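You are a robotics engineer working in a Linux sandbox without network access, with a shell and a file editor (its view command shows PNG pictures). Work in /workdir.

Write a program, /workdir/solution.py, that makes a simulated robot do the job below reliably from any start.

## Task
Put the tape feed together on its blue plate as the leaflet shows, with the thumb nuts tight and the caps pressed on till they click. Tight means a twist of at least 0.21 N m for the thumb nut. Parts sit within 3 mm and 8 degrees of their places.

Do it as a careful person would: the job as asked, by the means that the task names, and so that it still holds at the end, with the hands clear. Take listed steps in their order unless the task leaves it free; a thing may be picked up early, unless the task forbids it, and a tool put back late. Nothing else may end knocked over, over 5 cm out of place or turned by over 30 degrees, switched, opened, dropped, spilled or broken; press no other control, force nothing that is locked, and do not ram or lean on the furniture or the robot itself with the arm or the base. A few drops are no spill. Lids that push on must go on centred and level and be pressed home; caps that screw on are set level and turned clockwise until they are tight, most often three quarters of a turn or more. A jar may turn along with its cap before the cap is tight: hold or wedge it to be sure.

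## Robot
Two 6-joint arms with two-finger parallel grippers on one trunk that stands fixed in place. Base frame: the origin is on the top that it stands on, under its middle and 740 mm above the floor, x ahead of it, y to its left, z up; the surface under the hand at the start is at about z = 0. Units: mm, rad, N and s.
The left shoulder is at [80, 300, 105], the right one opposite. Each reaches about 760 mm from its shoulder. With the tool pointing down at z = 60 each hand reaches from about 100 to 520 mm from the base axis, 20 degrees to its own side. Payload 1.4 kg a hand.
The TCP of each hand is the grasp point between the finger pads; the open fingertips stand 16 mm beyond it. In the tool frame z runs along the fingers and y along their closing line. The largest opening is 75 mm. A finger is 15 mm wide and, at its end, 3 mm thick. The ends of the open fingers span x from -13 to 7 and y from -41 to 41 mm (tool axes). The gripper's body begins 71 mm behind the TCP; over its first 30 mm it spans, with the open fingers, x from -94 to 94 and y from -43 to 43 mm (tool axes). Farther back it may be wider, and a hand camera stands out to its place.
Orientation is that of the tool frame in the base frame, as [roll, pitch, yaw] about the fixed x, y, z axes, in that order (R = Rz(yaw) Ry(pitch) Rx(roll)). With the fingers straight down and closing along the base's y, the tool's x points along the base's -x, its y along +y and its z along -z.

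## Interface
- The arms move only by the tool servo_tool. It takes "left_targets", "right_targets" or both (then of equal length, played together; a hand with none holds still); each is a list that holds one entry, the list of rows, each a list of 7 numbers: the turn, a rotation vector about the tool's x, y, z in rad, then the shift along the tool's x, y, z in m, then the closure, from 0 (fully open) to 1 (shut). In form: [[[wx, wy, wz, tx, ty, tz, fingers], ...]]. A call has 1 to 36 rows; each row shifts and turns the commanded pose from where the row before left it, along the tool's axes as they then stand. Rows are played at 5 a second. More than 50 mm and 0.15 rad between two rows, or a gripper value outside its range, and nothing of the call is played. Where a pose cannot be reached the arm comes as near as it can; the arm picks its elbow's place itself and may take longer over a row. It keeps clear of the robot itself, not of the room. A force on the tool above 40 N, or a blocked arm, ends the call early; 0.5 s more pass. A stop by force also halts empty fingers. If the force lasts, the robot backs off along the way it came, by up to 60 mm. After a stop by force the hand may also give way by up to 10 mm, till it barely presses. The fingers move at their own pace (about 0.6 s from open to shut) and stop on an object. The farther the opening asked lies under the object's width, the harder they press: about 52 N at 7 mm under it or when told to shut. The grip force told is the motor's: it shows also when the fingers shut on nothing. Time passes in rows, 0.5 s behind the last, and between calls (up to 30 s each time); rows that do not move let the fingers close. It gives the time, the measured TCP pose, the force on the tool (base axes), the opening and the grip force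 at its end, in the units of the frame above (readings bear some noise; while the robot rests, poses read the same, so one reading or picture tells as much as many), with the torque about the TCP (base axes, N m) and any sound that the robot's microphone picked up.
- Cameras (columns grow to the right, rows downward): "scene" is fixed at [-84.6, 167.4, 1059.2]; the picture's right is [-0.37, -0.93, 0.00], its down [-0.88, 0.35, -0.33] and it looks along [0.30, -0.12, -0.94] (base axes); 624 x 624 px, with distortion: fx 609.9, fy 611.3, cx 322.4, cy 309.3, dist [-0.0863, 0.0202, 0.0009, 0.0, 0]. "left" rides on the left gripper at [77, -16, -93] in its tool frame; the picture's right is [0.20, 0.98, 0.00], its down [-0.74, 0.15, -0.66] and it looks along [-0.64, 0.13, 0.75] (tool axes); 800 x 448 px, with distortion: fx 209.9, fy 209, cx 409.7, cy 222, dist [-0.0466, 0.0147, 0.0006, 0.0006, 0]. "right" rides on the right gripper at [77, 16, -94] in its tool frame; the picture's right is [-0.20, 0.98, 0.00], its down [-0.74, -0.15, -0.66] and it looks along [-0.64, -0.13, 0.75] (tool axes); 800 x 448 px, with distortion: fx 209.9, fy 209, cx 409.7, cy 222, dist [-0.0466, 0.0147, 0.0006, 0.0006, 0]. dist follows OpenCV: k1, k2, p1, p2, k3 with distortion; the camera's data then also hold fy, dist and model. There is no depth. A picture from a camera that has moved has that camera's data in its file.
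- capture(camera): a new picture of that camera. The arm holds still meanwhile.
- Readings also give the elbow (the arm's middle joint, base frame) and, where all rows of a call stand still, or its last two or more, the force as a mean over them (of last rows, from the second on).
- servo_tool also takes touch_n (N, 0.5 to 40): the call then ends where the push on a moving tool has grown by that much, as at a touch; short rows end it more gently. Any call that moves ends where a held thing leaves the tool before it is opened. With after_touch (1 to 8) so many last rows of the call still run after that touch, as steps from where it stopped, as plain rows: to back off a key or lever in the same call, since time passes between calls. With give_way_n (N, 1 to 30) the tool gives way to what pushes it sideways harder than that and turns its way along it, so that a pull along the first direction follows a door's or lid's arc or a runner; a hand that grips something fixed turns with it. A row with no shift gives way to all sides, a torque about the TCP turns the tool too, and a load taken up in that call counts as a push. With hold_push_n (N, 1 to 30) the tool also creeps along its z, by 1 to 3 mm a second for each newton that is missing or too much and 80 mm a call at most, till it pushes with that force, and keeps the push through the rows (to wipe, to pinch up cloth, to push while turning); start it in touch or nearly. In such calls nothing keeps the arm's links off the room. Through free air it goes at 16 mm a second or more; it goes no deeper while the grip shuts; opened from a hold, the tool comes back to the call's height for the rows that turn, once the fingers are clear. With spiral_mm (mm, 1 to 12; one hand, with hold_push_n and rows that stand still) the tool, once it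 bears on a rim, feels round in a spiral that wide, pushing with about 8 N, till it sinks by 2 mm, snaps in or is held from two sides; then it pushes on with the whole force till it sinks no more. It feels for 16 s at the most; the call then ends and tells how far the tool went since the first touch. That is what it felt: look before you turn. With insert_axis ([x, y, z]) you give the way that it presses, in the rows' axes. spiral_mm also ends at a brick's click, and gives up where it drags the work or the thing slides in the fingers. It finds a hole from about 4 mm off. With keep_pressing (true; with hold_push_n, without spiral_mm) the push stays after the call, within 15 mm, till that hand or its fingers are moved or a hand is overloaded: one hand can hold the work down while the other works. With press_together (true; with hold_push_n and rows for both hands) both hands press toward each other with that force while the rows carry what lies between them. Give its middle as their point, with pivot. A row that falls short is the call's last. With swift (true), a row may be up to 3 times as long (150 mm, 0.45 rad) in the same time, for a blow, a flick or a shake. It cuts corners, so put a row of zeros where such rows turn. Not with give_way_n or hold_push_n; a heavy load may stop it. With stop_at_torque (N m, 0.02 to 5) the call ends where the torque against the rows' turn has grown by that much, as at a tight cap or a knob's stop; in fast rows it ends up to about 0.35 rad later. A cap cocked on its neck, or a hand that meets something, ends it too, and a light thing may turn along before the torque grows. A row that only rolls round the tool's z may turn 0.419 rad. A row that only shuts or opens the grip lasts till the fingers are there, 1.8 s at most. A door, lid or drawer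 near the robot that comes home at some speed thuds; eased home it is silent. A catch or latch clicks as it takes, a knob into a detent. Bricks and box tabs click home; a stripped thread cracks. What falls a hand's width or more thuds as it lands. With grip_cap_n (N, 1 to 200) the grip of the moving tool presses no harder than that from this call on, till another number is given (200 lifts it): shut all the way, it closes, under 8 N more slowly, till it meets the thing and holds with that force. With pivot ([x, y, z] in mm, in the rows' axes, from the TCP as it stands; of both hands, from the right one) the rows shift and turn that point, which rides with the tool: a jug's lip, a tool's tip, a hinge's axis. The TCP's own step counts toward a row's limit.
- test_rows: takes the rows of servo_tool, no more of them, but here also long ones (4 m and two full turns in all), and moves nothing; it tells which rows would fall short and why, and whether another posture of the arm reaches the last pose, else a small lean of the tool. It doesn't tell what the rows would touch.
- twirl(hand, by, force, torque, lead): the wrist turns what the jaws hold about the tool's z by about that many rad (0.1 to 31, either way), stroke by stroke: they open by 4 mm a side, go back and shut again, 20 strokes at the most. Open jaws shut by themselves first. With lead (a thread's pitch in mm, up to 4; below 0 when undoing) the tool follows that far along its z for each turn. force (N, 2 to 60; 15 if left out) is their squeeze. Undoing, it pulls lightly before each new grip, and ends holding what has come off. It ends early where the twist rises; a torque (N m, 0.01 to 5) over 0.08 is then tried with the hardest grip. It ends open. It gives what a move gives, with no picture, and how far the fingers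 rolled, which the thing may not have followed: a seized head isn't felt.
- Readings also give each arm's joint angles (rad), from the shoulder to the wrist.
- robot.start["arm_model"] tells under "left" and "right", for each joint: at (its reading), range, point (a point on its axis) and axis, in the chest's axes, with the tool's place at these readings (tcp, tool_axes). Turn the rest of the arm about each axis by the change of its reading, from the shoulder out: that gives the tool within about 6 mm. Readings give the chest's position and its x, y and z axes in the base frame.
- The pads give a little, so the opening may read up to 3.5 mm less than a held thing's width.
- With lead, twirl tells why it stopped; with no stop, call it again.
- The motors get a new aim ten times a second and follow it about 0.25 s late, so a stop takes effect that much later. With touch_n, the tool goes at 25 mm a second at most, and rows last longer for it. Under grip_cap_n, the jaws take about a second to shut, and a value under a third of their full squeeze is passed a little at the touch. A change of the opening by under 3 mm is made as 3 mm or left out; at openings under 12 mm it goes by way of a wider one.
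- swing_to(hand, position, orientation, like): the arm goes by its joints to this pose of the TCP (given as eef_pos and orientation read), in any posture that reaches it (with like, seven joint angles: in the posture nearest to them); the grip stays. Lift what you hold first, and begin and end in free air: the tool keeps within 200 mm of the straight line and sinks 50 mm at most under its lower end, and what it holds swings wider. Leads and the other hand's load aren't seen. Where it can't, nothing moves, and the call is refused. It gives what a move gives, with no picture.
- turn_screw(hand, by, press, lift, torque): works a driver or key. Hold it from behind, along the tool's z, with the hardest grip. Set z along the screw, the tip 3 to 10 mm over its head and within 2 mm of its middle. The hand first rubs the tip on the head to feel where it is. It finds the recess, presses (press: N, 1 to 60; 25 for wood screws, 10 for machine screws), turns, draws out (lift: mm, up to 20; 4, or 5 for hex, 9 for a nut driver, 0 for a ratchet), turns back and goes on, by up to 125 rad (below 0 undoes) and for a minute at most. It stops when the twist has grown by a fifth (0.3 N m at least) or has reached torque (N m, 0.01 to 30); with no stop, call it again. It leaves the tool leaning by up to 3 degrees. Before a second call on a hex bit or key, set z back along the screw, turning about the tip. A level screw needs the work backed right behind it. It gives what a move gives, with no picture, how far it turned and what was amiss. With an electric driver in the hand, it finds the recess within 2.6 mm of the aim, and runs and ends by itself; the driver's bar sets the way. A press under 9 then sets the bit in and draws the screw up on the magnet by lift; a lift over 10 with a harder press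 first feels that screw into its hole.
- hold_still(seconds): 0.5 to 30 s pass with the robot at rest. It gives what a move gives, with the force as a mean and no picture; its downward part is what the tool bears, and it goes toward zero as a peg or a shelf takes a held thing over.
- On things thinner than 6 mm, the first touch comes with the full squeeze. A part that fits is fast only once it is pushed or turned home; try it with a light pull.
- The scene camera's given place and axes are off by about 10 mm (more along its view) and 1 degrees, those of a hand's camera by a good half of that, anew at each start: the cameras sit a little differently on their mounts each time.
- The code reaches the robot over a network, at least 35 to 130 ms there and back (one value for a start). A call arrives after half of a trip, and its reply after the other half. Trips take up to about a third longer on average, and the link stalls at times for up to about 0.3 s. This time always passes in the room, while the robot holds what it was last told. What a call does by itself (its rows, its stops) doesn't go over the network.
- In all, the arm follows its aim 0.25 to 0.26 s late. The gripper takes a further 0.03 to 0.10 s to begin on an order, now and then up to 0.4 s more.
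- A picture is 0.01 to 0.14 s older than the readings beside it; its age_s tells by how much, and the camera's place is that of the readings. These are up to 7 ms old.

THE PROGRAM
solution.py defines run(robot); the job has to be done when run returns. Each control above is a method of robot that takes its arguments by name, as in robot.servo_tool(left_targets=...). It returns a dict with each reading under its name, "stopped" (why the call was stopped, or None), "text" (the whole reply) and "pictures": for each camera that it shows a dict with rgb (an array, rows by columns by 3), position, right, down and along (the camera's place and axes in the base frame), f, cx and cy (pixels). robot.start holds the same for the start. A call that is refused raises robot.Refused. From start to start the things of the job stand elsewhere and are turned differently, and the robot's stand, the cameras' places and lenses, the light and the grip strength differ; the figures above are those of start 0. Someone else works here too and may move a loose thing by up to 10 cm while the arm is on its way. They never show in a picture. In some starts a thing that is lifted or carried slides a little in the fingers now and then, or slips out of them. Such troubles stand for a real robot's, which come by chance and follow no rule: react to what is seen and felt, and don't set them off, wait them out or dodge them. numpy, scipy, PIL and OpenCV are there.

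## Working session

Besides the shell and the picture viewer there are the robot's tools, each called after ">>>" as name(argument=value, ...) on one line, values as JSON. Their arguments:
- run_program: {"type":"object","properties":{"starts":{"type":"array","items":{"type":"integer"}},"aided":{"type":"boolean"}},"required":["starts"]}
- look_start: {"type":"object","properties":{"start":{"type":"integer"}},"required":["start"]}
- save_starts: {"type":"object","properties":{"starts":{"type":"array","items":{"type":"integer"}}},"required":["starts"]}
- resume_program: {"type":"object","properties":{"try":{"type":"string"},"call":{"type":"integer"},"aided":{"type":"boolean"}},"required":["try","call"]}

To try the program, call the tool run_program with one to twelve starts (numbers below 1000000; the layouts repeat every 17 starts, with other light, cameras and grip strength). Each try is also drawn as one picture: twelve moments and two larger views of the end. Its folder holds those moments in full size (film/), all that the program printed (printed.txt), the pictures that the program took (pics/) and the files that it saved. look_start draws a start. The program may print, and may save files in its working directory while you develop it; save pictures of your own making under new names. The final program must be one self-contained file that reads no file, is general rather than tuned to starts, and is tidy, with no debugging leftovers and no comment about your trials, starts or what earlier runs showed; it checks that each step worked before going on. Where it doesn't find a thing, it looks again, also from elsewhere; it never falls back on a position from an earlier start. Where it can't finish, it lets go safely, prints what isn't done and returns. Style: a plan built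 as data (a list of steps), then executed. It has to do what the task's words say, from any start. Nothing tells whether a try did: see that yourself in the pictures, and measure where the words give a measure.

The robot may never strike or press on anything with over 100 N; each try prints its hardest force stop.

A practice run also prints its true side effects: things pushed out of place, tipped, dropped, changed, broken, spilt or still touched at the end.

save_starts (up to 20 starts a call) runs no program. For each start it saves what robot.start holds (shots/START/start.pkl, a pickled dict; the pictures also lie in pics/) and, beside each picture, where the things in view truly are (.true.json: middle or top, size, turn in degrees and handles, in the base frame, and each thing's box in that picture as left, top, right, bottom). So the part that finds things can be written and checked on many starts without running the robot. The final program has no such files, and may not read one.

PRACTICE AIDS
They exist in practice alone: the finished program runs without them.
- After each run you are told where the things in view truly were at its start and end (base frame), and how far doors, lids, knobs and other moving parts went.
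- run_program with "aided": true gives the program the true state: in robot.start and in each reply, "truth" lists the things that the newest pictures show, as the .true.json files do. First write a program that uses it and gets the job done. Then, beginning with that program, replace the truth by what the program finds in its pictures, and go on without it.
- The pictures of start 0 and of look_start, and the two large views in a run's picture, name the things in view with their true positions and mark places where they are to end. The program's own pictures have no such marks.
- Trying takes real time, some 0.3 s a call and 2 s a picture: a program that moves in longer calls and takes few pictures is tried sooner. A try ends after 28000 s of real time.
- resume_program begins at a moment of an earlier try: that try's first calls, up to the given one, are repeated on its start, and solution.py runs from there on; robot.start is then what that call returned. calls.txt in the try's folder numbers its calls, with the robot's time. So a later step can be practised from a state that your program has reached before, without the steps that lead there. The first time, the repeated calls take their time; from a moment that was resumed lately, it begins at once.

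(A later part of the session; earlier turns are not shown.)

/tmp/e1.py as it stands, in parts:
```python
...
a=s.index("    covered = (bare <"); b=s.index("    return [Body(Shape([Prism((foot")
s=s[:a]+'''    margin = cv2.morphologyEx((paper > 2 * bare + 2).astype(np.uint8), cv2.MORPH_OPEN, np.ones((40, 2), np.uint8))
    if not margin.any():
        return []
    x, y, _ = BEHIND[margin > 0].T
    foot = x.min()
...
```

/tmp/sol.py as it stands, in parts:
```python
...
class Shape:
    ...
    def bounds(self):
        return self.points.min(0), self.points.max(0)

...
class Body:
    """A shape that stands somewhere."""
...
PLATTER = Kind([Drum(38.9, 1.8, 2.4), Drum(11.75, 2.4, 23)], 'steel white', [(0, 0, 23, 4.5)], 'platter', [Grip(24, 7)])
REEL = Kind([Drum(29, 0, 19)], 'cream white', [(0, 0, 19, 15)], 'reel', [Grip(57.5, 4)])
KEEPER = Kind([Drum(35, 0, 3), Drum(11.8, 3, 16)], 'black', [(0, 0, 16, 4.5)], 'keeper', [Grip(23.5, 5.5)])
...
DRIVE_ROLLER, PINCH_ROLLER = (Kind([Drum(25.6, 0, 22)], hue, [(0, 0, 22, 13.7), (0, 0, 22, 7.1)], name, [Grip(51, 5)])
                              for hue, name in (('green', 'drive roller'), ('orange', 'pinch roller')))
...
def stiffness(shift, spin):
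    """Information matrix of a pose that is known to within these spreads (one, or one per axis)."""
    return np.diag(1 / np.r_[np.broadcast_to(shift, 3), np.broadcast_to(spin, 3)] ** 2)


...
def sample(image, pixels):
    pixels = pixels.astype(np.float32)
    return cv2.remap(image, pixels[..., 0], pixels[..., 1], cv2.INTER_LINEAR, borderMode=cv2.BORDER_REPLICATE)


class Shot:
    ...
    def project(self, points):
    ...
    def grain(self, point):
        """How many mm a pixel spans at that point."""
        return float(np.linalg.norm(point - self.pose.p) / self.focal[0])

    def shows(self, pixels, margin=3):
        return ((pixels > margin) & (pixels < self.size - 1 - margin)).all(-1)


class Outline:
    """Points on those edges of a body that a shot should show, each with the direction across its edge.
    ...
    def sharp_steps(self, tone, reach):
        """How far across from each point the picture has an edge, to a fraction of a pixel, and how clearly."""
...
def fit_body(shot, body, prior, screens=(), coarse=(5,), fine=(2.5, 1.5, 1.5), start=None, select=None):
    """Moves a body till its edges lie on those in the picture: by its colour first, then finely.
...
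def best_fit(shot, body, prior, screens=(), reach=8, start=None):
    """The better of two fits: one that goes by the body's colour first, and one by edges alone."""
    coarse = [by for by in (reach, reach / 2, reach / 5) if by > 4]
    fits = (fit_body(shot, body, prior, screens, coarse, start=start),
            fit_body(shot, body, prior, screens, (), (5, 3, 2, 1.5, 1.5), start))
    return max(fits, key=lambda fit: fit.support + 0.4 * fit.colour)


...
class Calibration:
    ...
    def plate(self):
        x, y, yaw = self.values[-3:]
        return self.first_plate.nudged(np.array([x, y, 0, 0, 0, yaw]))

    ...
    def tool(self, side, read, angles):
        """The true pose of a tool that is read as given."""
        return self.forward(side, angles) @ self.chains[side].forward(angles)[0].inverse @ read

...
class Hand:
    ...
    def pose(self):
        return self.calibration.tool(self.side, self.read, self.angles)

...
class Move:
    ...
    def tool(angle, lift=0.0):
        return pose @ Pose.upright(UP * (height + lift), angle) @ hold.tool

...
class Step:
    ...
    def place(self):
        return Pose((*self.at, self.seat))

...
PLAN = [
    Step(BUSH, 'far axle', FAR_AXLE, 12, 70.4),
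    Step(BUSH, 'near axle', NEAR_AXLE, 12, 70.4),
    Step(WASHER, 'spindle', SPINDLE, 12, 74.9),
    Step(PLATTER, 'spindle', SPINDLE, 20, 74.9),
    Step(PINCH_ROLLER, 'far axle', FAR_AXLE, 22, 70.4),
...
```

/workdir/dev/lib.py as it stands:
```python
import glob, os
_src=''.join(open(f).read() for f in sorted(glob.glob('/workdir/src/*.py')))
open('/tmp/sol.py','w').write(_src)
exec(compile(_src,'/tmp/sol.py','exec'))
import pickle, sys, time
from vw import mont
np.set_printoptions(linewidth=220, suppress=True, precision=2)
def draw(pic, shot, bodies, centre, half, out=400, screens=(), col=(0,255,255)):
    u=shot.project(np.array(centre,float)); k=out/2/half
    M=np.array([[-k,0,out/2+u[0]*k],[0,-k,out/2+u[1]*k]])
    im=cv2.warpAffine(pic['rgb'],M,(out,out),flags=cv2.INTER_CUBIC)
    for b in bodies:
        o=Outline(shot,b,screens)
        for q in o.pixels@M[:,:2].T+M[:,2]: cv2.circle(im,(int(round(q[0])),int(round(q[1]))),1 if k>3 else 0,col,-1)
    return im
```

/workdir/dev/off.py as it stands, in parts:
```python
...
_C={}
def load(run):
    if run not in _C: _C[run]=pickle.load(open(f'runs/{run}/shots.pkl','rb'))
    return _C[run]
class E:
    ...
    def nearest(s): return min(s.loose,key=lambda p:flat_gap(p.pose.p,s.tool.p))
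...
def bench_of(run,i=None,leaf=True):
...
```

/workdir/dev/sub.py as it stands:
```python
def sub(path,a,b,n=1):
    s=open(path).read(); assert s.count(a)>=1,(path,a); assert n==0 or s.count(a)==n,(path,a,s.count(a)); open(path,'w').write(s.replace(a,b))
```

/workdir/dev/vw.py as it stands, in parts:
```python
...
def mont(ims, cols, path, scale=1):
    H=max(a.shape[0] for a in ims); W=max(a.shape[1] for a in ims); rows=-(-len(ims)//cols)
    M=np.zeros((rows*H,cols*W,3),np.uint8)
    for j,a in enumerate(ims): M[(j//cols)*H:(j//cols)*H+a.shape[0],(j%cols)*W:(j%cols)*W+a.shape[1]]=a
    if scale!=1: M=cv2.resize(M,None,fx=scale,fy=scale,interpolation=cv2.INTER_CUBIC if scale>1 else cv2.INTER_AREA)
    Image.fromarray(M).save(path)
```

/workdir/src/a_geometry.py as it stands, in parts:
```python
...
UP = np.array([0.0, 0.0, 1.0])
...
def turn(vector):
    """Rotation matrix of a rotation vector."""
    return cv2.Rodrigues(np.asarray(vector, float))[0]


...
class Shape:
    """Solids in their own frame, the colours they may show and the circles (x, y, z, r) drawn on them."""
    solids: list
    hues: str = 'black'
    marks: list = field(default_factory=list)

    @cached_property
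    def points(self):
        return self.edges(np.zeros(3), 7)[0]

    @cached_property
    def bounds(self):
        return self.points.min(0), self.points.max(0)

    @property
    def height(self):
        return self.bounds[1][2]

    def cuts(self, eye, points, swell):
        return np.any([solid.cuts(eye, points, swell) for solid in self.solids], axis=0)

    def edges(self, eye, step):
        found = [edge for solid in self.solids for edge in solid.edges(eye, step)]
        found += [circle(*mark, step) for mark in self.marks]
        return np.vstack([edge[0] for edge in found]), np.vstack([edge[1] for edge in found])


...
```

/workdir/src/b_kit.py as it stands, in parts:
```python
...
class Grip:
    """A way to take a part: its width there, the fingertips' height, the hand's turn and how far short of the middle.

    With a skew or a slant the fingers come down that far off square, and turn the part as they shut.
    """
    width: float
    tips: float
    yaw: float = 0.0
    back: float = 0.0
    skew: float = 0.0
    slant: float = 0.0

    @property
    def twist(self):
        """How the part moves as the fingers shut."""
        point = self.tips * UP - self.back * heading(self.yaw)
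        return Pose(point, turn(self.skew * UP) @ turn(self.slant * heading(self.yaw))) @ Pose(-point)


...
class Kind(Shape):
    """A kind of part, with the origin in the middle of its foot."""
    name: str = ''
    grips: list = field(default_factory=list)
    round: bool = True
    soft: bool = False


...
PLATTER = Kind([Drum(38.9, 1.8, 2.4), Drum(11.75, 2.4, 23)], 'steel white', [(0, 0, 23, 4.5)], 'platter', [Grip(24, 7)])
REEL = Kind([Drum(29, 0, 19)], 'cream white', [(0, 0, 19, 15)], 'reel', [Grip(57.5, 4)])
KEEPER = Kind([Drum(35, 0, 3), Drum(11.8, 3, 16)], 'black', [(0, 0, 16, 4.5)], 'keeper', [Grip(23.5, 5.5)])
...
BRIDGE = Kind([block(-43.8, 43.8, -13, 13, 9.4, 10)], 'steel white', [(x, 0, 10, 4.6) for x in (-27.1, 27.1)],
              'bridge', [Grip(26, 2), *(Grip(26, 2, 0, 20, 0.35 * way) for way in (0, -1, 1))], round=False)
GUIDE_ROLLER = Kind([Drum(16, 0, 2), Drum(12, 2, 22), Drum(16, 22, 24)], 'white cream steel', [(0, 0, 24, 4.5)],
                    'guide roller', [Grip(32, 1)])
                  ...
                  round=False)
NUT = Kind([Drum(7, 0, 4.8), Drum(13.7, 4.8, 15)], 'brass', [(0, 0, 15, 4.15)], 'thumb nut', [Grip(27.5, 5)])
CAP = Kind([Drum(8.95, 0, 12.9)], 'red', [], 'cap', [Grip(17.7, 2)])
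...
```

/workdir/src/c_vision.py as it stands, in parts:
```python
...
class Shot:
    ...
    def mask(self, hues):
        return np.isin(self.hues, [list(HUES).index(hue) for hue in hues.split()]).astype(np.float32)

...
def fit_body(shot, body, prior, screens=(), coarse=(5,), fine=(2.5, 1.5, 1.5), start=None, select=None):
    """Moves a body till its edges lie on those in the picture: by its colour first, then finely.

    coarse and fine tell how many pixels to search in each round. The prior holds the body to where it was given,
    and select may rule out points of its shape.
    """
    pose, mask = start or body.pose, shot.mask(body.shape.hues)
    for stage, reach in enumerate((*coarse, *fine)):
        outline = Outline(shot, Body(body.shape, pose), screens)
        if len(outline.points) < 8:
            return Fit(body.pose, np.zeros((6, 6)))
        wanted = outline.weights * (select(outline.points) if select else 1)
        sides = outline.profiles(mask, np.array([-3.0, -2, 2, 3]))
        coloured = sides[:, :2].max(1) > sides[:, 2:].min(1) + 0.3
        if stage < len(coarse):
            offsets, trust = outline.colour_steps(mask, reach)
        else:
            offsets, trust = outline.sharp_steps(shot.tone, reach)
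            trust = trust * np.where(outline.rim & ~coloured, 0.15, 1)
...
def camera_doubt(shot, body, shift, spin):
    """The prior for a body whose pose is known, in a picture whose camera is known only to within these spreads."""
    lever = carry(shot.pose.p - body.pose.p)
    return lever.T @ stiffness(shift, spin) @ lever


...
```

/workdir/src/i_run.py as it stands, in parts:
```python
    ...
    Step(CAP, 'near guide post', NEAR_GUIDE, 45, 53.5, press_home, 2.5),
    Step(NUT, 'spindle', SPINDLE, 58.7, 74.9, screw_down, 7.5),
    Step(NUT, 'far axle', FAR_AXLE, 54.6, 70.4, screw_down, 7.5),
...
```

```bash
cd /workdir; cat > dev/t27.py <<'E'
from off import *
ims=[]
for run in ('023_start16','023_start2','023_start9'):
    L=load(run)
    for tag in ('8:thread_on:bias','15:thread_on:bias','16:thread_on:bias'):
        i=[j for j,x in enumerate(L) if x['tag']==tag][0]; e=E(run,i)
        ims.append(draw(e.pic,e.shot,[e.load],e.load.middle,75 if tag[0]=='8' else 40,500,[e.fingers]))
mont(ims,3,'v/a.png')
E
python dev/t27.py
```

```text
Traceback (most recent call last):
  File "/workdir/dev/t27.py", line 6, in <module>
    i=[j for j,x in enumerate(L) if x['tag']==tag][0]; e=E(run,i)
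      ~~~~~~~~~~~~~~~~~~~~~~~~~~~~~~~~~~~~~~~~~~~~^^^
IndexError: list index out of range
```

View /workdir/v/a.png

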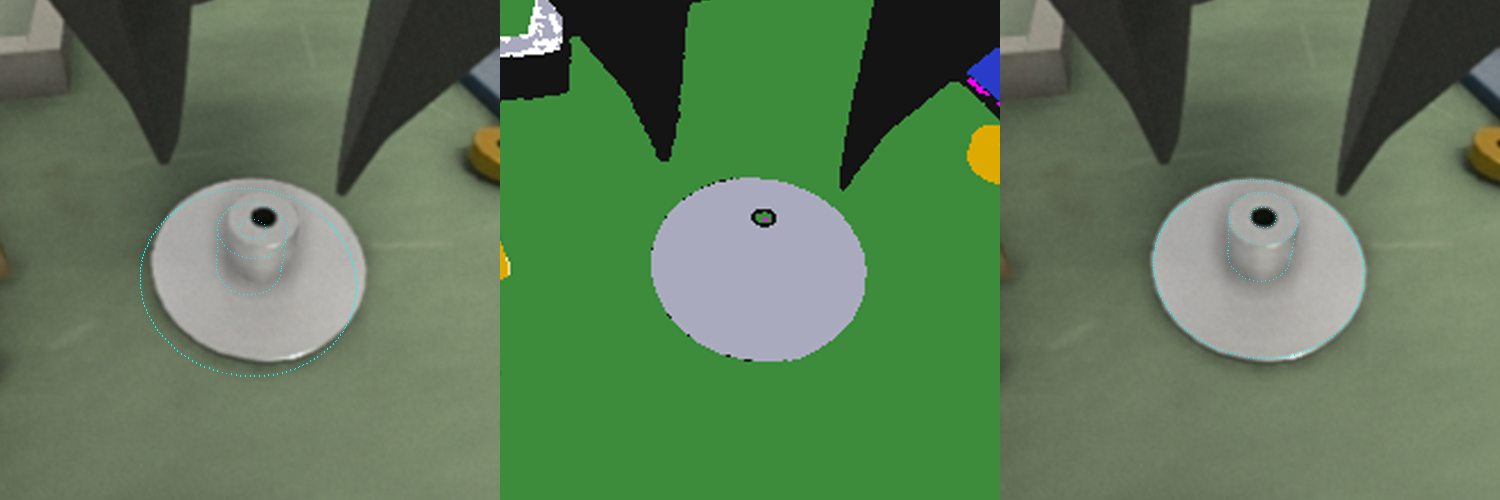

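```bash
cd /workdir; cat > dev/t28.py <<'E'
from off import *
import off
runs=[os.path.basename(d) for d in sorted(glob.glob('runs/02[013]_*'))]
out={PLATTER:[],REEL:[]}
for run in runs:
    L=load(run)
    for i,x in enumerate(L):
        if x['tag'] in('3:pick_up','8:pick_up') and not x['load'] and x['loose']:
            e=E(run,i); part=e.nearest(); scr=[e.fingers]+e.assembly
            if part.shape not in out: continue
            f=best_fit(e.shot,part,stiffness([15,15,1.5],[.004,.004,.2]),scr,20)
            b=Body(part.shape,f.pose); o=Outline(e.shot,b,scr); off_,tr=o.sharp_steps(e.shot.tone,1.5)
            half=1.15*part.shape.bounds[1][0]/e.shot.grain(b.middle)*1.2
            im=draw(e.pic,e.shot,[],b.middle,half,560); u=e.shot.project(b.middle); k=280/half
            for p,n,d,w in zip(o.pixels,o.normals,off_,o.weights*tr):
                if w>0.05:
                    a=280-(p-u)*k; c=a-n*d*k*4
                    cv2.line(im,tuple(a.round().astype(int).tolist()),tuple(c.round().astype(int).tolist()),(255,0,0) if abs(d)>.75 else (0,255,255))
            cv2.putText(im,'%s %d %.2f'%(run,i,f.support),(4,16),0,.5,(255,255,0)); out[part.shape].append((f.support,im))
    off._C.clear()
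mont([im for k in out for s,im in sorted(out[k],key=lambda t:t[0])[:3]],3,'v/a.png')
E
python dev/t28.py
```

```text
(no output)
```

View /workdir/v/a.png

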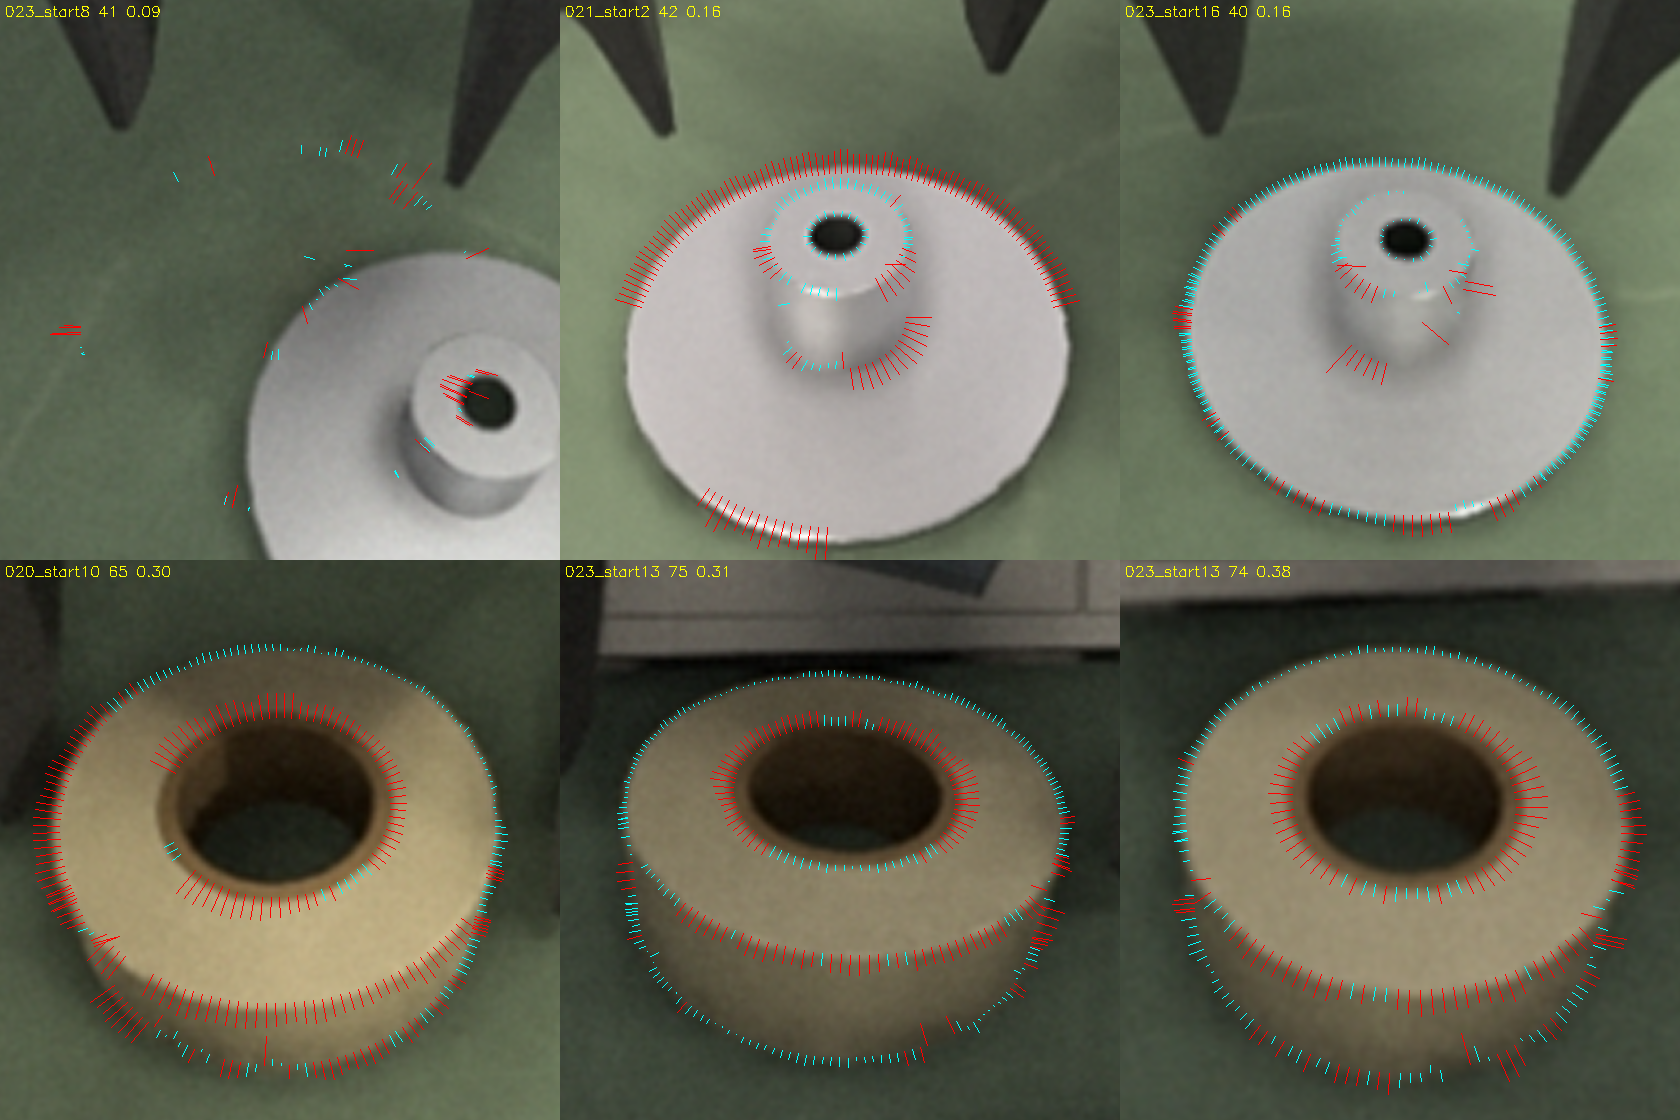

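```bash
cd /workdir; cat dev/t23.py; python - <<'E'
import json
for t in json.load(open('/workdir/shots/14/pics/000_scene.true.json'))['things']: print(t['name'],t.get('size'),end='; ')
E
grep -h " bias " runs/023_*/log.txt | awk '{n[$3]++; for(i=5;i<=7;i++){s[$3,i]+=$i;q[$3,i]+=$i*$i}; for(i=9;i<=11;i++){s[$3,i]+=$i;q[$3,i]+=$i*$i}} END{for(k in n){printf "%-13s %d",k,n[k]; for(i=5;i<=11;i++) if(i!=8){m=s[k,i]/n[k]; printf "  %5.2f±%.2f",m,sqrt(q[k,i]/n[k]-m*m)}; print ""}}'
```

```text
"""joint fit of the radii/heights of a kind's circles over all close shots; usage: t23.py kind"""
import sys,glob,os; sys.path.insert(0,'dev')
from off import *
from scipy.optimize import least_squares
name=sys.argv[1]; kind=KB[name]
circles=eval(sys.argv[2]) # [(r,z,free_r,free_z)]
data=[]
for d in sorted(glob.glob('runs/02*/shots.pkl')+glob.glob('runs/016*/shots.pkl')):
    run=d.split('/')[1]; L=load(run)
    for i,e in enumerate(L):
        if 'pick_up' not in e['tag'] or not e['loose']: continue
        s=E(run,i)
        if s.load: b=s.load
        else:
            b=s.nearest()
            if s.tool.p[2]>45: continue
        if b.shape is not kind: continue
        data.append((run,i,s.shot,b.pose,s.fingers,s.load is not None))
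    _=__import__('off')._C.clear()
print(len(data))
def edges(shot,pose,fing,cs,reach):
    sh=eval(sys.argv[3])(cs); eye=pose.inverse(shot.pose.p); out=[]
    o=Outline(shot,Body(sh,pose),[fing]); off,tr=o.sharp_steps(shot.tone,reach)
    r=np.hypot(*o.points[:,:2].T); cls=np.full(len(r),-1)
    for k,(cr,cz,*_) in enumerate(cs): cls[(abs(r-cr)<0.01)&(abs(o.points[:,2]-cz)<0.01)]=k
    m=(cls>=0)&(tr*o.weights>0.3)
    return cls[m],o.points[m,:2]/r[m,None],o.pixels[m]+o.normals[m]*off[m,None],o.normals[m]
cs=[list(c) for c in circles]; poses=[d[3] for d in data]
poses=[fit_body(d[2],Body(eval(sys.argv[3])(cs),d[3]),stiffness([15,15,3],[0.004,0.004,0.2]),[d[4]],(12,6,4),()).pose for d in data]
free=[(k,j) for k,c in enumerate(cs) for j in (0,1) if c[2+j]]
for reach in (4,3,2,1.5,1.5):
    obs=[edges(d[2],p,d[4],cs,reach) for d,p in zip(data,poses)]
    def res(x,split=False):
        C=np.array([c[:2] for c in cs],float)
        for (k,j),v in zip(free,x): C[k,j]+=v
        R=[]
        for n,(d,p,(cl,u,t,nr)) in enumerate(zip(data,poses,obs)):
            y=x[len(free)+5*n:len(free)+5*n+5]; q=p.nudged(np.r_[y[:3],y[3:]/100,0])
            R.append(((t-d[2].project(q(np.c_[u*C[cl,:1],C[cl,1]])))*nr).sum(1))
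            if not split: R.append(y[3:]*(1 if d[5] else 3))
        return R if split else np.concatenate(R)
    x=least_squares(res,np.zeros(len(free)+5*len(data)),loss='cauchy',f_scale=0.5,max_nfev=12).x
    rr=res(x,True)
    for (k,j),v in zip(free,x): cs[k][j]+=v
    poses=[p.nudged(np.r_[y[:3],y[3:]/100,0]) for p,y in zip(poses,x[len(free):].reshape(-1,5))]
print([(round(c[0],2),round(c[1],2)) for c in cs])
print('z table',np.round([p.p[2] for p,d in zip(poses,data) if not d[5]],1))
print('hand dz',np.round([p.p[2]-d[3].p[2] for p,d in zip(poses,data) if d[5]],1))
for k in range(len(cs)):
    a=[r[o[0]==k] for r,o in zip(rr,obs)]; print(k,'n',sum(map(len,a))//len(a),'mean',np.round([x.mean() for x in a if len(x)][:14],1),'sd %.2f'%np.concatenate(a).std())
brake washer [40.0, 40.0, 8.0]; reel platter [78.0, 78.0, 23.0]; small tape reel [58.0, 58.0, 19.0]; keeper disc [70.0, 70.0, 16.0]; roller bush [24.0, 24.0, 10.0]; roller bush [24.0, 24.0, 10.0]; drive roller [51.0, 51.0, 22.0]; pinch roller [51.0, 51.0, 22.0]; roller bridge [26.0, 88.0, 10.0]; guide roller [32.0, 32.0, 24.0]; guide roller [32.0, 32.0, 24.0]; tape guide [18.0, 56.0, 40.0]; thumb nut [28.0, 28.0, 15.0]; thumb nut [28.0, 28.0, 15.0]; thumb nut [28.0, 28.0, 15.0]; post cap [18.0, 18.0, 16.0]; guide_roller  16   0.44±0.32  -0.07±0.28   0.29±0.38   0.60±0.41  -0.10±0.29   0.27±0.50
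platter       8  -0.01±0.37  -0.47±0.50   0.66±0.25  -0.14±0.34  -0.52±0.52   0.82±0.28
cap           15   0.24±0.53   0.10±0.23   1.97±0.51  -0.09±0.56   0.17±0.23   2.21±0.49
pinch_roller  8   0.03±0.28  -0.15±0.49   0.25±0.17   0.18±0.27  -0.16±0.50   0.10±0.20
brake_washer  8   0.41±1.00  -0.54±0.40   0.28±1.19   0.59±1.48  -0.53±0.44   0.31±1.12
bush          16   0.12±0.42  -0.01±0.47   0.41±0.70  -0.24±0.64   0.12±0.47   0.76±0.57
tape_guide    8   0.01±0.34   0.01±0.30   0.43±0.25   0.19±0.63   0.08±0.33   0.40±0.09
reel          8  -0.24±0.54  -0.01±0.42   0.44±0.38  -0.68±0.49  -0.04±0.37   0.43±0.39
thumb_nut     20   1.01±0.93  -0.07±0.38   7.95±0.70   1.19±1.00  -0.06±0.37   7.78±0.61
bridge        8  -0.52±0.65  -0.21±0.42   1.88±0.39  -0.18±0.78  -0.31±0.36   1.41±0.20
drive_roller  8  -0.28±0.25  -0.55±0.35   0.07±0.13  -0.38±0.34  -0.54±0.35   0.12±0.16
keeper        8   0.19±0.65   0.23±0.60   0.62±0.49   0.14±0.60   0.23±0.60   0.64±0.50
```

```bash
cd /workdir; cat > dev/t28.py <<'E'
from off import *
import off
runs=[os.path.basename(d) for d in sorted(glob.glob('runs/02[013]_*'))]
for run in runs:
    L=load(run); row={}
    for i,x in enumerate(L):
        if x['tag'].endswith('pick_up') and not x['load'] and x['loose'] and L[i-1]['tag']!=x['tag']:
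            e=E(run,i); part=e.nearest(); scr=[e.fingers]+e.assembly
            if part.shape not in (PLATTER,REEL,KEEPER,DRIVE_ROLLER): continue
            f=fit_body(e.shot,part,stiffness([15,15,10],[.004,.004,.2]),scr,(20,10,4),(4,3,2.5,2,1.5))
            o=Outline(e.shot,Body(part.shape,f.pose),scr); d,tr=o.sharp_steps(e.shot.tone,2.5); m=o.rim&(tr*o.weights>.3)
            row[part.shape.name[:5]]='z%5.1f sw%5.2f s%.2f'%(f.pose.p[2],np.median(d[m]),f.support)
    print(run[4:].ljust(8),' | '.join(k+' '+v for k,v in sorted(row.items())))
    off._C.clear()
E
python dev/t28.py
```

```text
start10  drive z -0.4 sw-0.05 s0.97 | keepe z  0.3 sw-0.03 s0.96 | platt z  1.6 sw-0.17 s0.90 | reel z  0.6 sw 0.00 s0.92
start11  drive z -1.8 sw 0.32 s0.83 | keepe z -0.0 sw-0.02 s0.96 | platt z -0.8 sw 0.79 s0.27 | reel z -1.5 sw 0.43 s0.29
start12  drive z -0.3 sw 0.17 s0.88 | keepe z  1.2 sw-0.01 s0.96 | platt z  1.4 sw-0.01 s0.92 | reel z  0.8 sw-0.07 s0.92
start4   drive z  1.3 sw 0.06 s0.98 | keepe z  1.0 sw 0.01 s0.96 | platt z  0.9 sw-0.01 s0.92 | reel z  0.9 sw-0.18 s0.02
start1   drive z -0.8 sw 0.12 s0.93 | keepe z -0.2 sw 0.00 s0.97 | platt z  2.7 sw-0.09 s0.89 | reel z -1.6 sw 0.16 s0.87
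start2   drive z  0.4 sw-0.04 s1.00 | platt z -0.6 sw 0.48 s0.66
start5   drive z -1.9 sw 0.08 s0.96 | keepe z  0.2 sw-0.00 s0.95 | platt z  1.8 sw-0.01 s0.88 | reel z -1.2 sw 0.54 s0.77
start6   drive z  0.1 sw-0.02 s1.00 | keepe z  1.1 sw-0.04 s0.96 | platt z  1.0 sw-0.00 s0.92 | reel z -0.6 sw 0.18 s0.93
start13  drive z  0.4 sw 0.03 s0.98 | keepe z  1.0 sw-0.02 s0.95 | platt z  0.7 sw 0.05 s0.86 | reel z -0.7 sw 0.49 s0.39
start14  drive z -0.5 sw 0.02 s1.00 | keepe z  1.9 sw 0.15 s0.87 | platt z -1.7 sw 0.33 s0.95 | reel z -0.0 sw-0.07 s0.92
start15  drive z -0.7 sw-0.00 s1.00 | keepe z  1.4 sw-0.01 s0.98 | platt z  1.2 sw 0.00 s0.95 | reel z -1.5 sw 0.52 s0.36
start16  drive z -0.9 sw-0.01 s1.00 | keepe z  2.2 sw-0.02 s0.97 | platt z -0.7 sw 0.88 s0.17 | reel z  2.4 sw-0.06 s0.89
start2   drive z  0.5 sw 0.01 s1.00 | keepe z  3.8 sw-0.50 s0.96 | platt z  0.0 sw 0.61 s0.34 | reel z  0.4 sw 0.02 s0.66
start7   drive z -0.8 sw-0.01 s0.99 | keepe z  1.2 sw 0.00 s0.94 | platt z -0.1 sw 0.55 s0.50 | reel z  0.9 sw-0.08 s0.90
start8   drive z  0.5 sw-0.04 s0.95 | keepe z  0.9 sw-0.03 s0.94 | platt z  0.6 sw-0.02 s0.91 | reel z -2.6 sw 0.09 s0.53
start9   drive z  0.5 sw-0.01 s1.00 | keepe z  2.1 sw-0.00 s0.97 | platt z  1.9 sw-0.02 s0.87 | reel z  0.2 sw 0.34 s0.74
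```

```bash
cd /workdir; python - <<'E'
import sys; sys.path.insert(0,'dev')
from sub import sub
sub('src/a_geometry.py','''    @property
    def height(self):''','''    @cached_property
    def round(self):
        return all(isinstance(solid, Drum) and solid.x == solid.y == 0 for solid in self.solids)

    @property
    def height(self):''')
sub('src/b_kit.py','''    round: bool = True
''','')
sub('src/b_kit.py',''' for way in (0, -1, 1))], round=False)''',''' for way in (0, -1, 1))])''')
sub('src/b_kit.py',''' for way in (0, -1, 1))],
                  round=False)''',''' for way in (0, -1, 1))])''')
sub('src/c_vision.py','''    pose, mask = start or body.pose, shot.mask(body.shape.hues)
''','''    pose, mask = start or body.pose, shot.mask(body.shape.hues)
    if body.shape.round:
        spin = np.r_[0, 0, 0, body.pose.R[:, 2]]
        prior = prior + 1e8 * np.outer(spin, spin)
''')
sub('src/b_kit.py','[(0, 0, 19, 15)]','[(0, 0, 19, 15.6)]')
E
python dev/t28.py
cat > dev/t29.py <<'E'
# refit of the ':bias' shots with alternative models
from off import *
import off,collections
runs=[os.path.basename(d) for d in sorted(glob.glob('runs/02[3-9]_*/shots.pkl'.replace('/shots.pkl','')))]
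D=[]
for run in runs:
    if not os.path.exists(f'runs/{run}/shots.pkl'): continue
    for i,x in enumerate(load(run)):
        if x['tag'].endswith(':bias') and x['load'][0] in sys.argv[1].split(','):
            e=E(run,i); step=PLAN[int(x['tag'].split(':')[0])]; plate,*parts=e.assembly
            g=best_fit(e.shot,plate,camera_doubt(e.shot,plate,2.5,0.01),[e.fingers,e.load]+parts+e.loose)
            D.append((run,i,e,g.pose(step.place.p)))
    off._C.clear()
pickle.dump([(r,i) for r,i,_,_ in D],open('/tmp/bias.pkl','wb'))
for m in sys.argv[2:]:
    R=[]
    for run,i,e,at in D:
        kind=eval(m); axes=np.kron(np.eye(2),e.tool.R); prior=axes@stiffness([4,1,3],[0.015,0.04,0.03])@axes.T
        f=best_fit(e.shot,Body(kind,e.load.pose),prior,[e.fingers],6); R.append([*((f.pose.p-at)@turn(UP*e.tool.yaw)),f.support,np.degrees(f.pose.tilt)])
    R=np.array(R); print(m[:100],R.mean(0),R.std(0))
print(np.c_[R[:,0],[np.pi-e.tool.tilt for _,_,e,_ in D]].T)
mont([draw(e.pic,e.shot,[e.load],e.load.middle,38,500,[e.fingers]) for _,_,e,_ in D[:6]],3,'v/a.png')
E
python dev/t29.py "thumb nut" "NUT" "Shape([Drum(7,0,4.8),Drum(13.5,4.8,15)],'brass',[(0,0,15,4.15)])" "Shape([Drum(7,0,4.8),Drum(13.9,4.8,15)],'brass',[(0,0,15,4.15)])" "Shape([Drum(7,0,4.8),Drum(13.7,4.8,15)],'brass',[])"
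```

```text
start10  drive z -0.4 sw-0.05 s0.97 | keepe z  0.3 sw-0.03 s0.96 | platt z  0.9 sw-0.00 s0.90 | reel z  0.9 sw-0.04 s0.94
start11  drive z -0.9 sw-0.06 s1.00 | keepe z -0.0 sw-0.02 s0.96 | platt z  1.3 sw 0.03 s0.93 | reel z  0.1 sw-0.04 s0.98
start12  drive z  0.9 sw-0.02 s0.98 | keepe z  1.2 sw-0.02 s0.97 | platt z  1.4 sw-0.01 s0.92 | reel z  0.7 sw-0.04 s0.97
start4   drive z  1.8 sw-0.02 s0.98 | keepe z  1.0 sw 0.00 s0.96 | platt z  0.9 sw-0.01 s0.92 | reel z  0.8 sw-0.03 s0.96
start1   drive z -0.1 sw-0.02 s1.00 | keepe z -0.2 sw 0.00 s0.97 | platt z  2.4 sw-0.01 s0.89 | reel z -0.6 sw-0.03 s0.95
start2   drive z  0.4 sw-0.05 s1.00 | platt z  0.9 sw 0.01 s0.81
start5   drive z -0.9 sw-0.07 s0.99 | keepe z  0.2 sw-0.00 s0.95 | platt z  1.8 sw-0.00 s0.88 | reel z  0.8 sw-0.01 s0.96
start6   drive z  0.1 sw-0.02 s1.00 | keepe z  1.0 sw-0.02 s0.96 | platt z  1.0 sw 0.00 s0.92 | reel z  0.4 sw-0.01 s0.95
start13  drive z  0.4 sw 0.04 s0.98 | keepe z  1.0 sw-0.02 s0.95 | platt z  1.0 sw-0.01 s0.86 | reel z  1.4 sw-0.05 s0.96
start14  drive z -0.5 sw 0.01 s1.00 | keepe z  2.6 sw-0.01 s0.92 | platt z -0.9 sw 0.02 s0.96 | reel z -0.4 sw-0.03 s0.95
start15  drive z -0.7 sw-0.00 s1.00 | keepe z  1.4 sw-0.01 s0.98 | platt z  1.2 sw 0.00 s0.95 | reel z  0.8 sw-0.07 s0.95
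start16  drive z -0.9 sw-0.02 s1.00 | keepe z  2.2 sw-0.02 s0.97 | platt z  1.9 sw 0.01 s0.85 | reel z  2.1 sw 0.01 s0.90
start2   drive z  0.5 sw 0.00 s1.00 | keepe z  2.3 sw-0.05 s0.96 | platt z  2.0 sw 0.02 s0.85 | reel z  0.3 sw 0.02 s0.97
start7   drive z -0.8 sw-0.01 s0.99 | keepe z  1.2 sw 0.00 s0.93 | platt z  1.9 sw 0.01 s0.87 | reel z  0.3 sw 0.02 s0.90
start8   drive z  0.5 sw-0.04 s0.95 | keepe z  1.0 sw-0.02 s0.94 | platt z  0.6 sw-0.02 s0.91 | reel z  0.7 sw-0.03 s0.92
start9   drive z  0.5 sw-0.01 s1.00 | keepe z  2.1 sw-0.01 s0.97 | platt z  1.9 sw-0.02 s0.88 | reel z  1.4 sw 0.01 s0.98
NUT [ 1.18 -0.06  7.79  0.97  1.97] [1.   0.37 0.61 0.02 0.89]
Shape([Drum(7,0,4.8),Drum(13.5,4.8,15)],'brass',[(0,0,15,4.15)]) [ 0.25 -0.02  8.7   0.97  1.89] [0.99 0.36 0.58 0.02 0.89]
Shape([Drum(7,0,4.8),Drum(13.9,4.8,15)],'brass',[(0,0,15,4.15)]) [ 2.05 -0.12  6.88  0.97  1.95] [1.02 0.44 0.67 0.02 0.84]
Shape([Drum(7,0,4.8),Drum(13.7,4.8,15)],'brass',[]) [ 1.51 -0.05  7.47  0.98  2.25] [1.1  0.42 0.7  0.02 0.82]
[[ 2.02  1.21  2.09  1.87  0.42  0.01  2.38 -0.49  0.3   3.26  0.27  1.48  1.96  2.6   2.43  2.44  3.27  1.93  0.52  0.27]
 [ 0.08  0.16  0.36  0.08  0.11  0.03  0.08  0.02  0.12  0.21  0.05  0.14  0.05  0.12  0.06  0.04  0.21  0.07  0.17  0.06]]
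```

View /workdir/v/a.png

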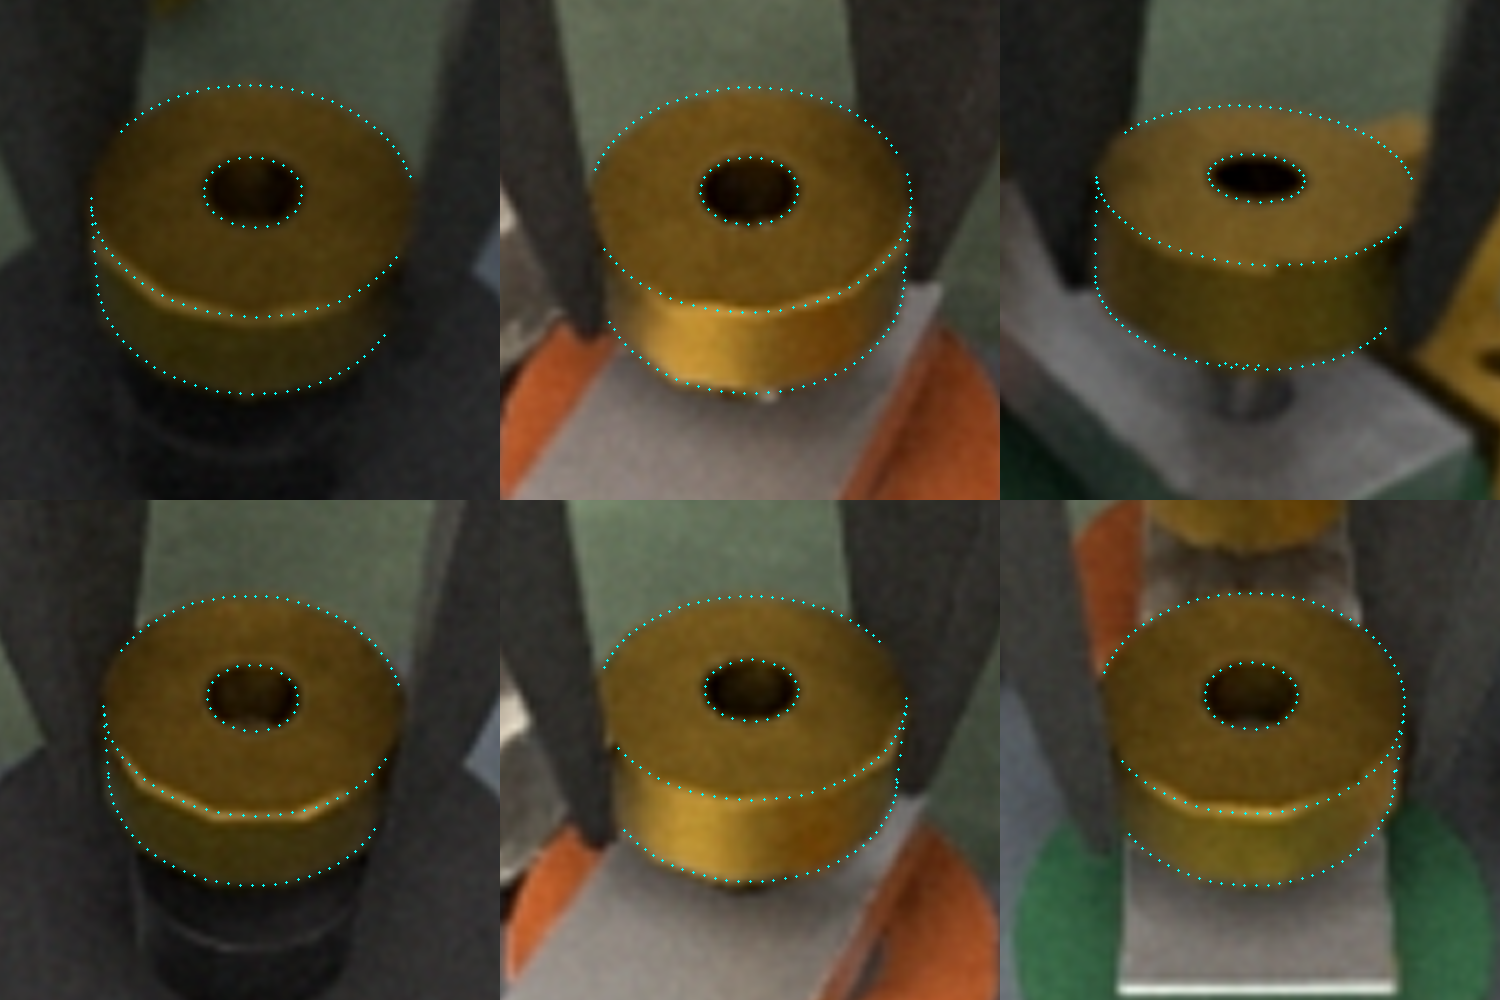

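```bash
cd /workdir; sed -i 's/Drum(13.7, 4.8, 15)/Drum(13.5, 4.8, 15)/' src/b_kit.py; sed -i 's/screw_down, 7.5)/screw_down, 8)/' src/i_run.py
grep -h "allowed_move" runs/02[013]*/log.txt | grep -v "grip([0-9.]*,0)" | cut -c1-200; cat > dev/t27.py <<'E'
from off import *
import off
ims=[]
for run in ['020_start10','020_start11','021_start6','023_start13','023_start14','023_start16','023_start2','023_start9']:
    b=bench_of(run); L=load(run); lf=b.fixtures[3]; (x0,y0,_),(x1,y1,_)=lf.shape.solids[0].corners[0,[0,2]]
    cal=[E(run,j) for j,e in enumerate(L) if e['tag']=='cal']
    x,y=np.meshgrid(np.arange(150,230,.5),np.arange(-260,260,.5),indexing='ij'); P=b.calibration.plate(np.stack([x,y,0*x],-1))
    acc=[]
    for e in cal:
        px=e.shot.project(P); ok=e.shot.shows(px)&(sample(e.shot.mask('black'),px)<.01)
        acc.append(np.where(ok[...,None],sample(e.pic['rgb'].astype(np.float32),px),np.nan))
    im=np.nan_to_num(np.nanmedian(acc,0)).astype(np.uint8).copy()
    cv2.polylines(im,[np.array([[(y0+260)*2,160],[(y0+260)*2,(x0-150)*2],[(y1+260)*2,(x0-150)*2],[(y1+260)*2,160]],np.int32)],False,(255,0,255))
    ims.append(im[::-1,::-1]); print(run,x0,y0,y1); off._C.clear()
cv2.imwrite('v/a.png',np.vstack(ims)[...,::-1])
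E
python dev/t27.py 2>&1 | grep -v -i "warn\|nanmed"
```

```text
   477    allowed_move -> cost 11.1 right lean 0.70 grip(18,20) from [ 634.2 -183.4   -1.2] yaw 0.19 score 0.92 to [363.2 -93.8  12. ] yaw -0.00 final True
   390    allowed_move -> cost 7.7 right lean 0.36 grip(26,20) from [418.2  21.6   0.4] yaw 1.58 score 1.00 to [311.6 -48.8  44.4] yaw -0.01 final True
   393    allowed_move -> cost 5.9 right lean 0.48 grip(26,20) from [ 547.7 -252.4    1.6] yaw 1.33 score 0.99 to [363.6 -36.8  44.4] yaw 0.04 final True
   531    allowed_move -> None
   537    allowed_move -> None
   537    allowed_move -> None
020_start10 191.0 -182.0 260.0
020_start11 185.0 -203.0 236.0
021_start6 197.0 -194.0 245.0
023_start13 203.0 -233.0 215.0
023_start14 194.0 -218.0 227.0
023_start16 194.0 -218.0 224.0
023_start2 185.0 -329.0 113.0
023_start9 191.0 -230.0 224.0
```

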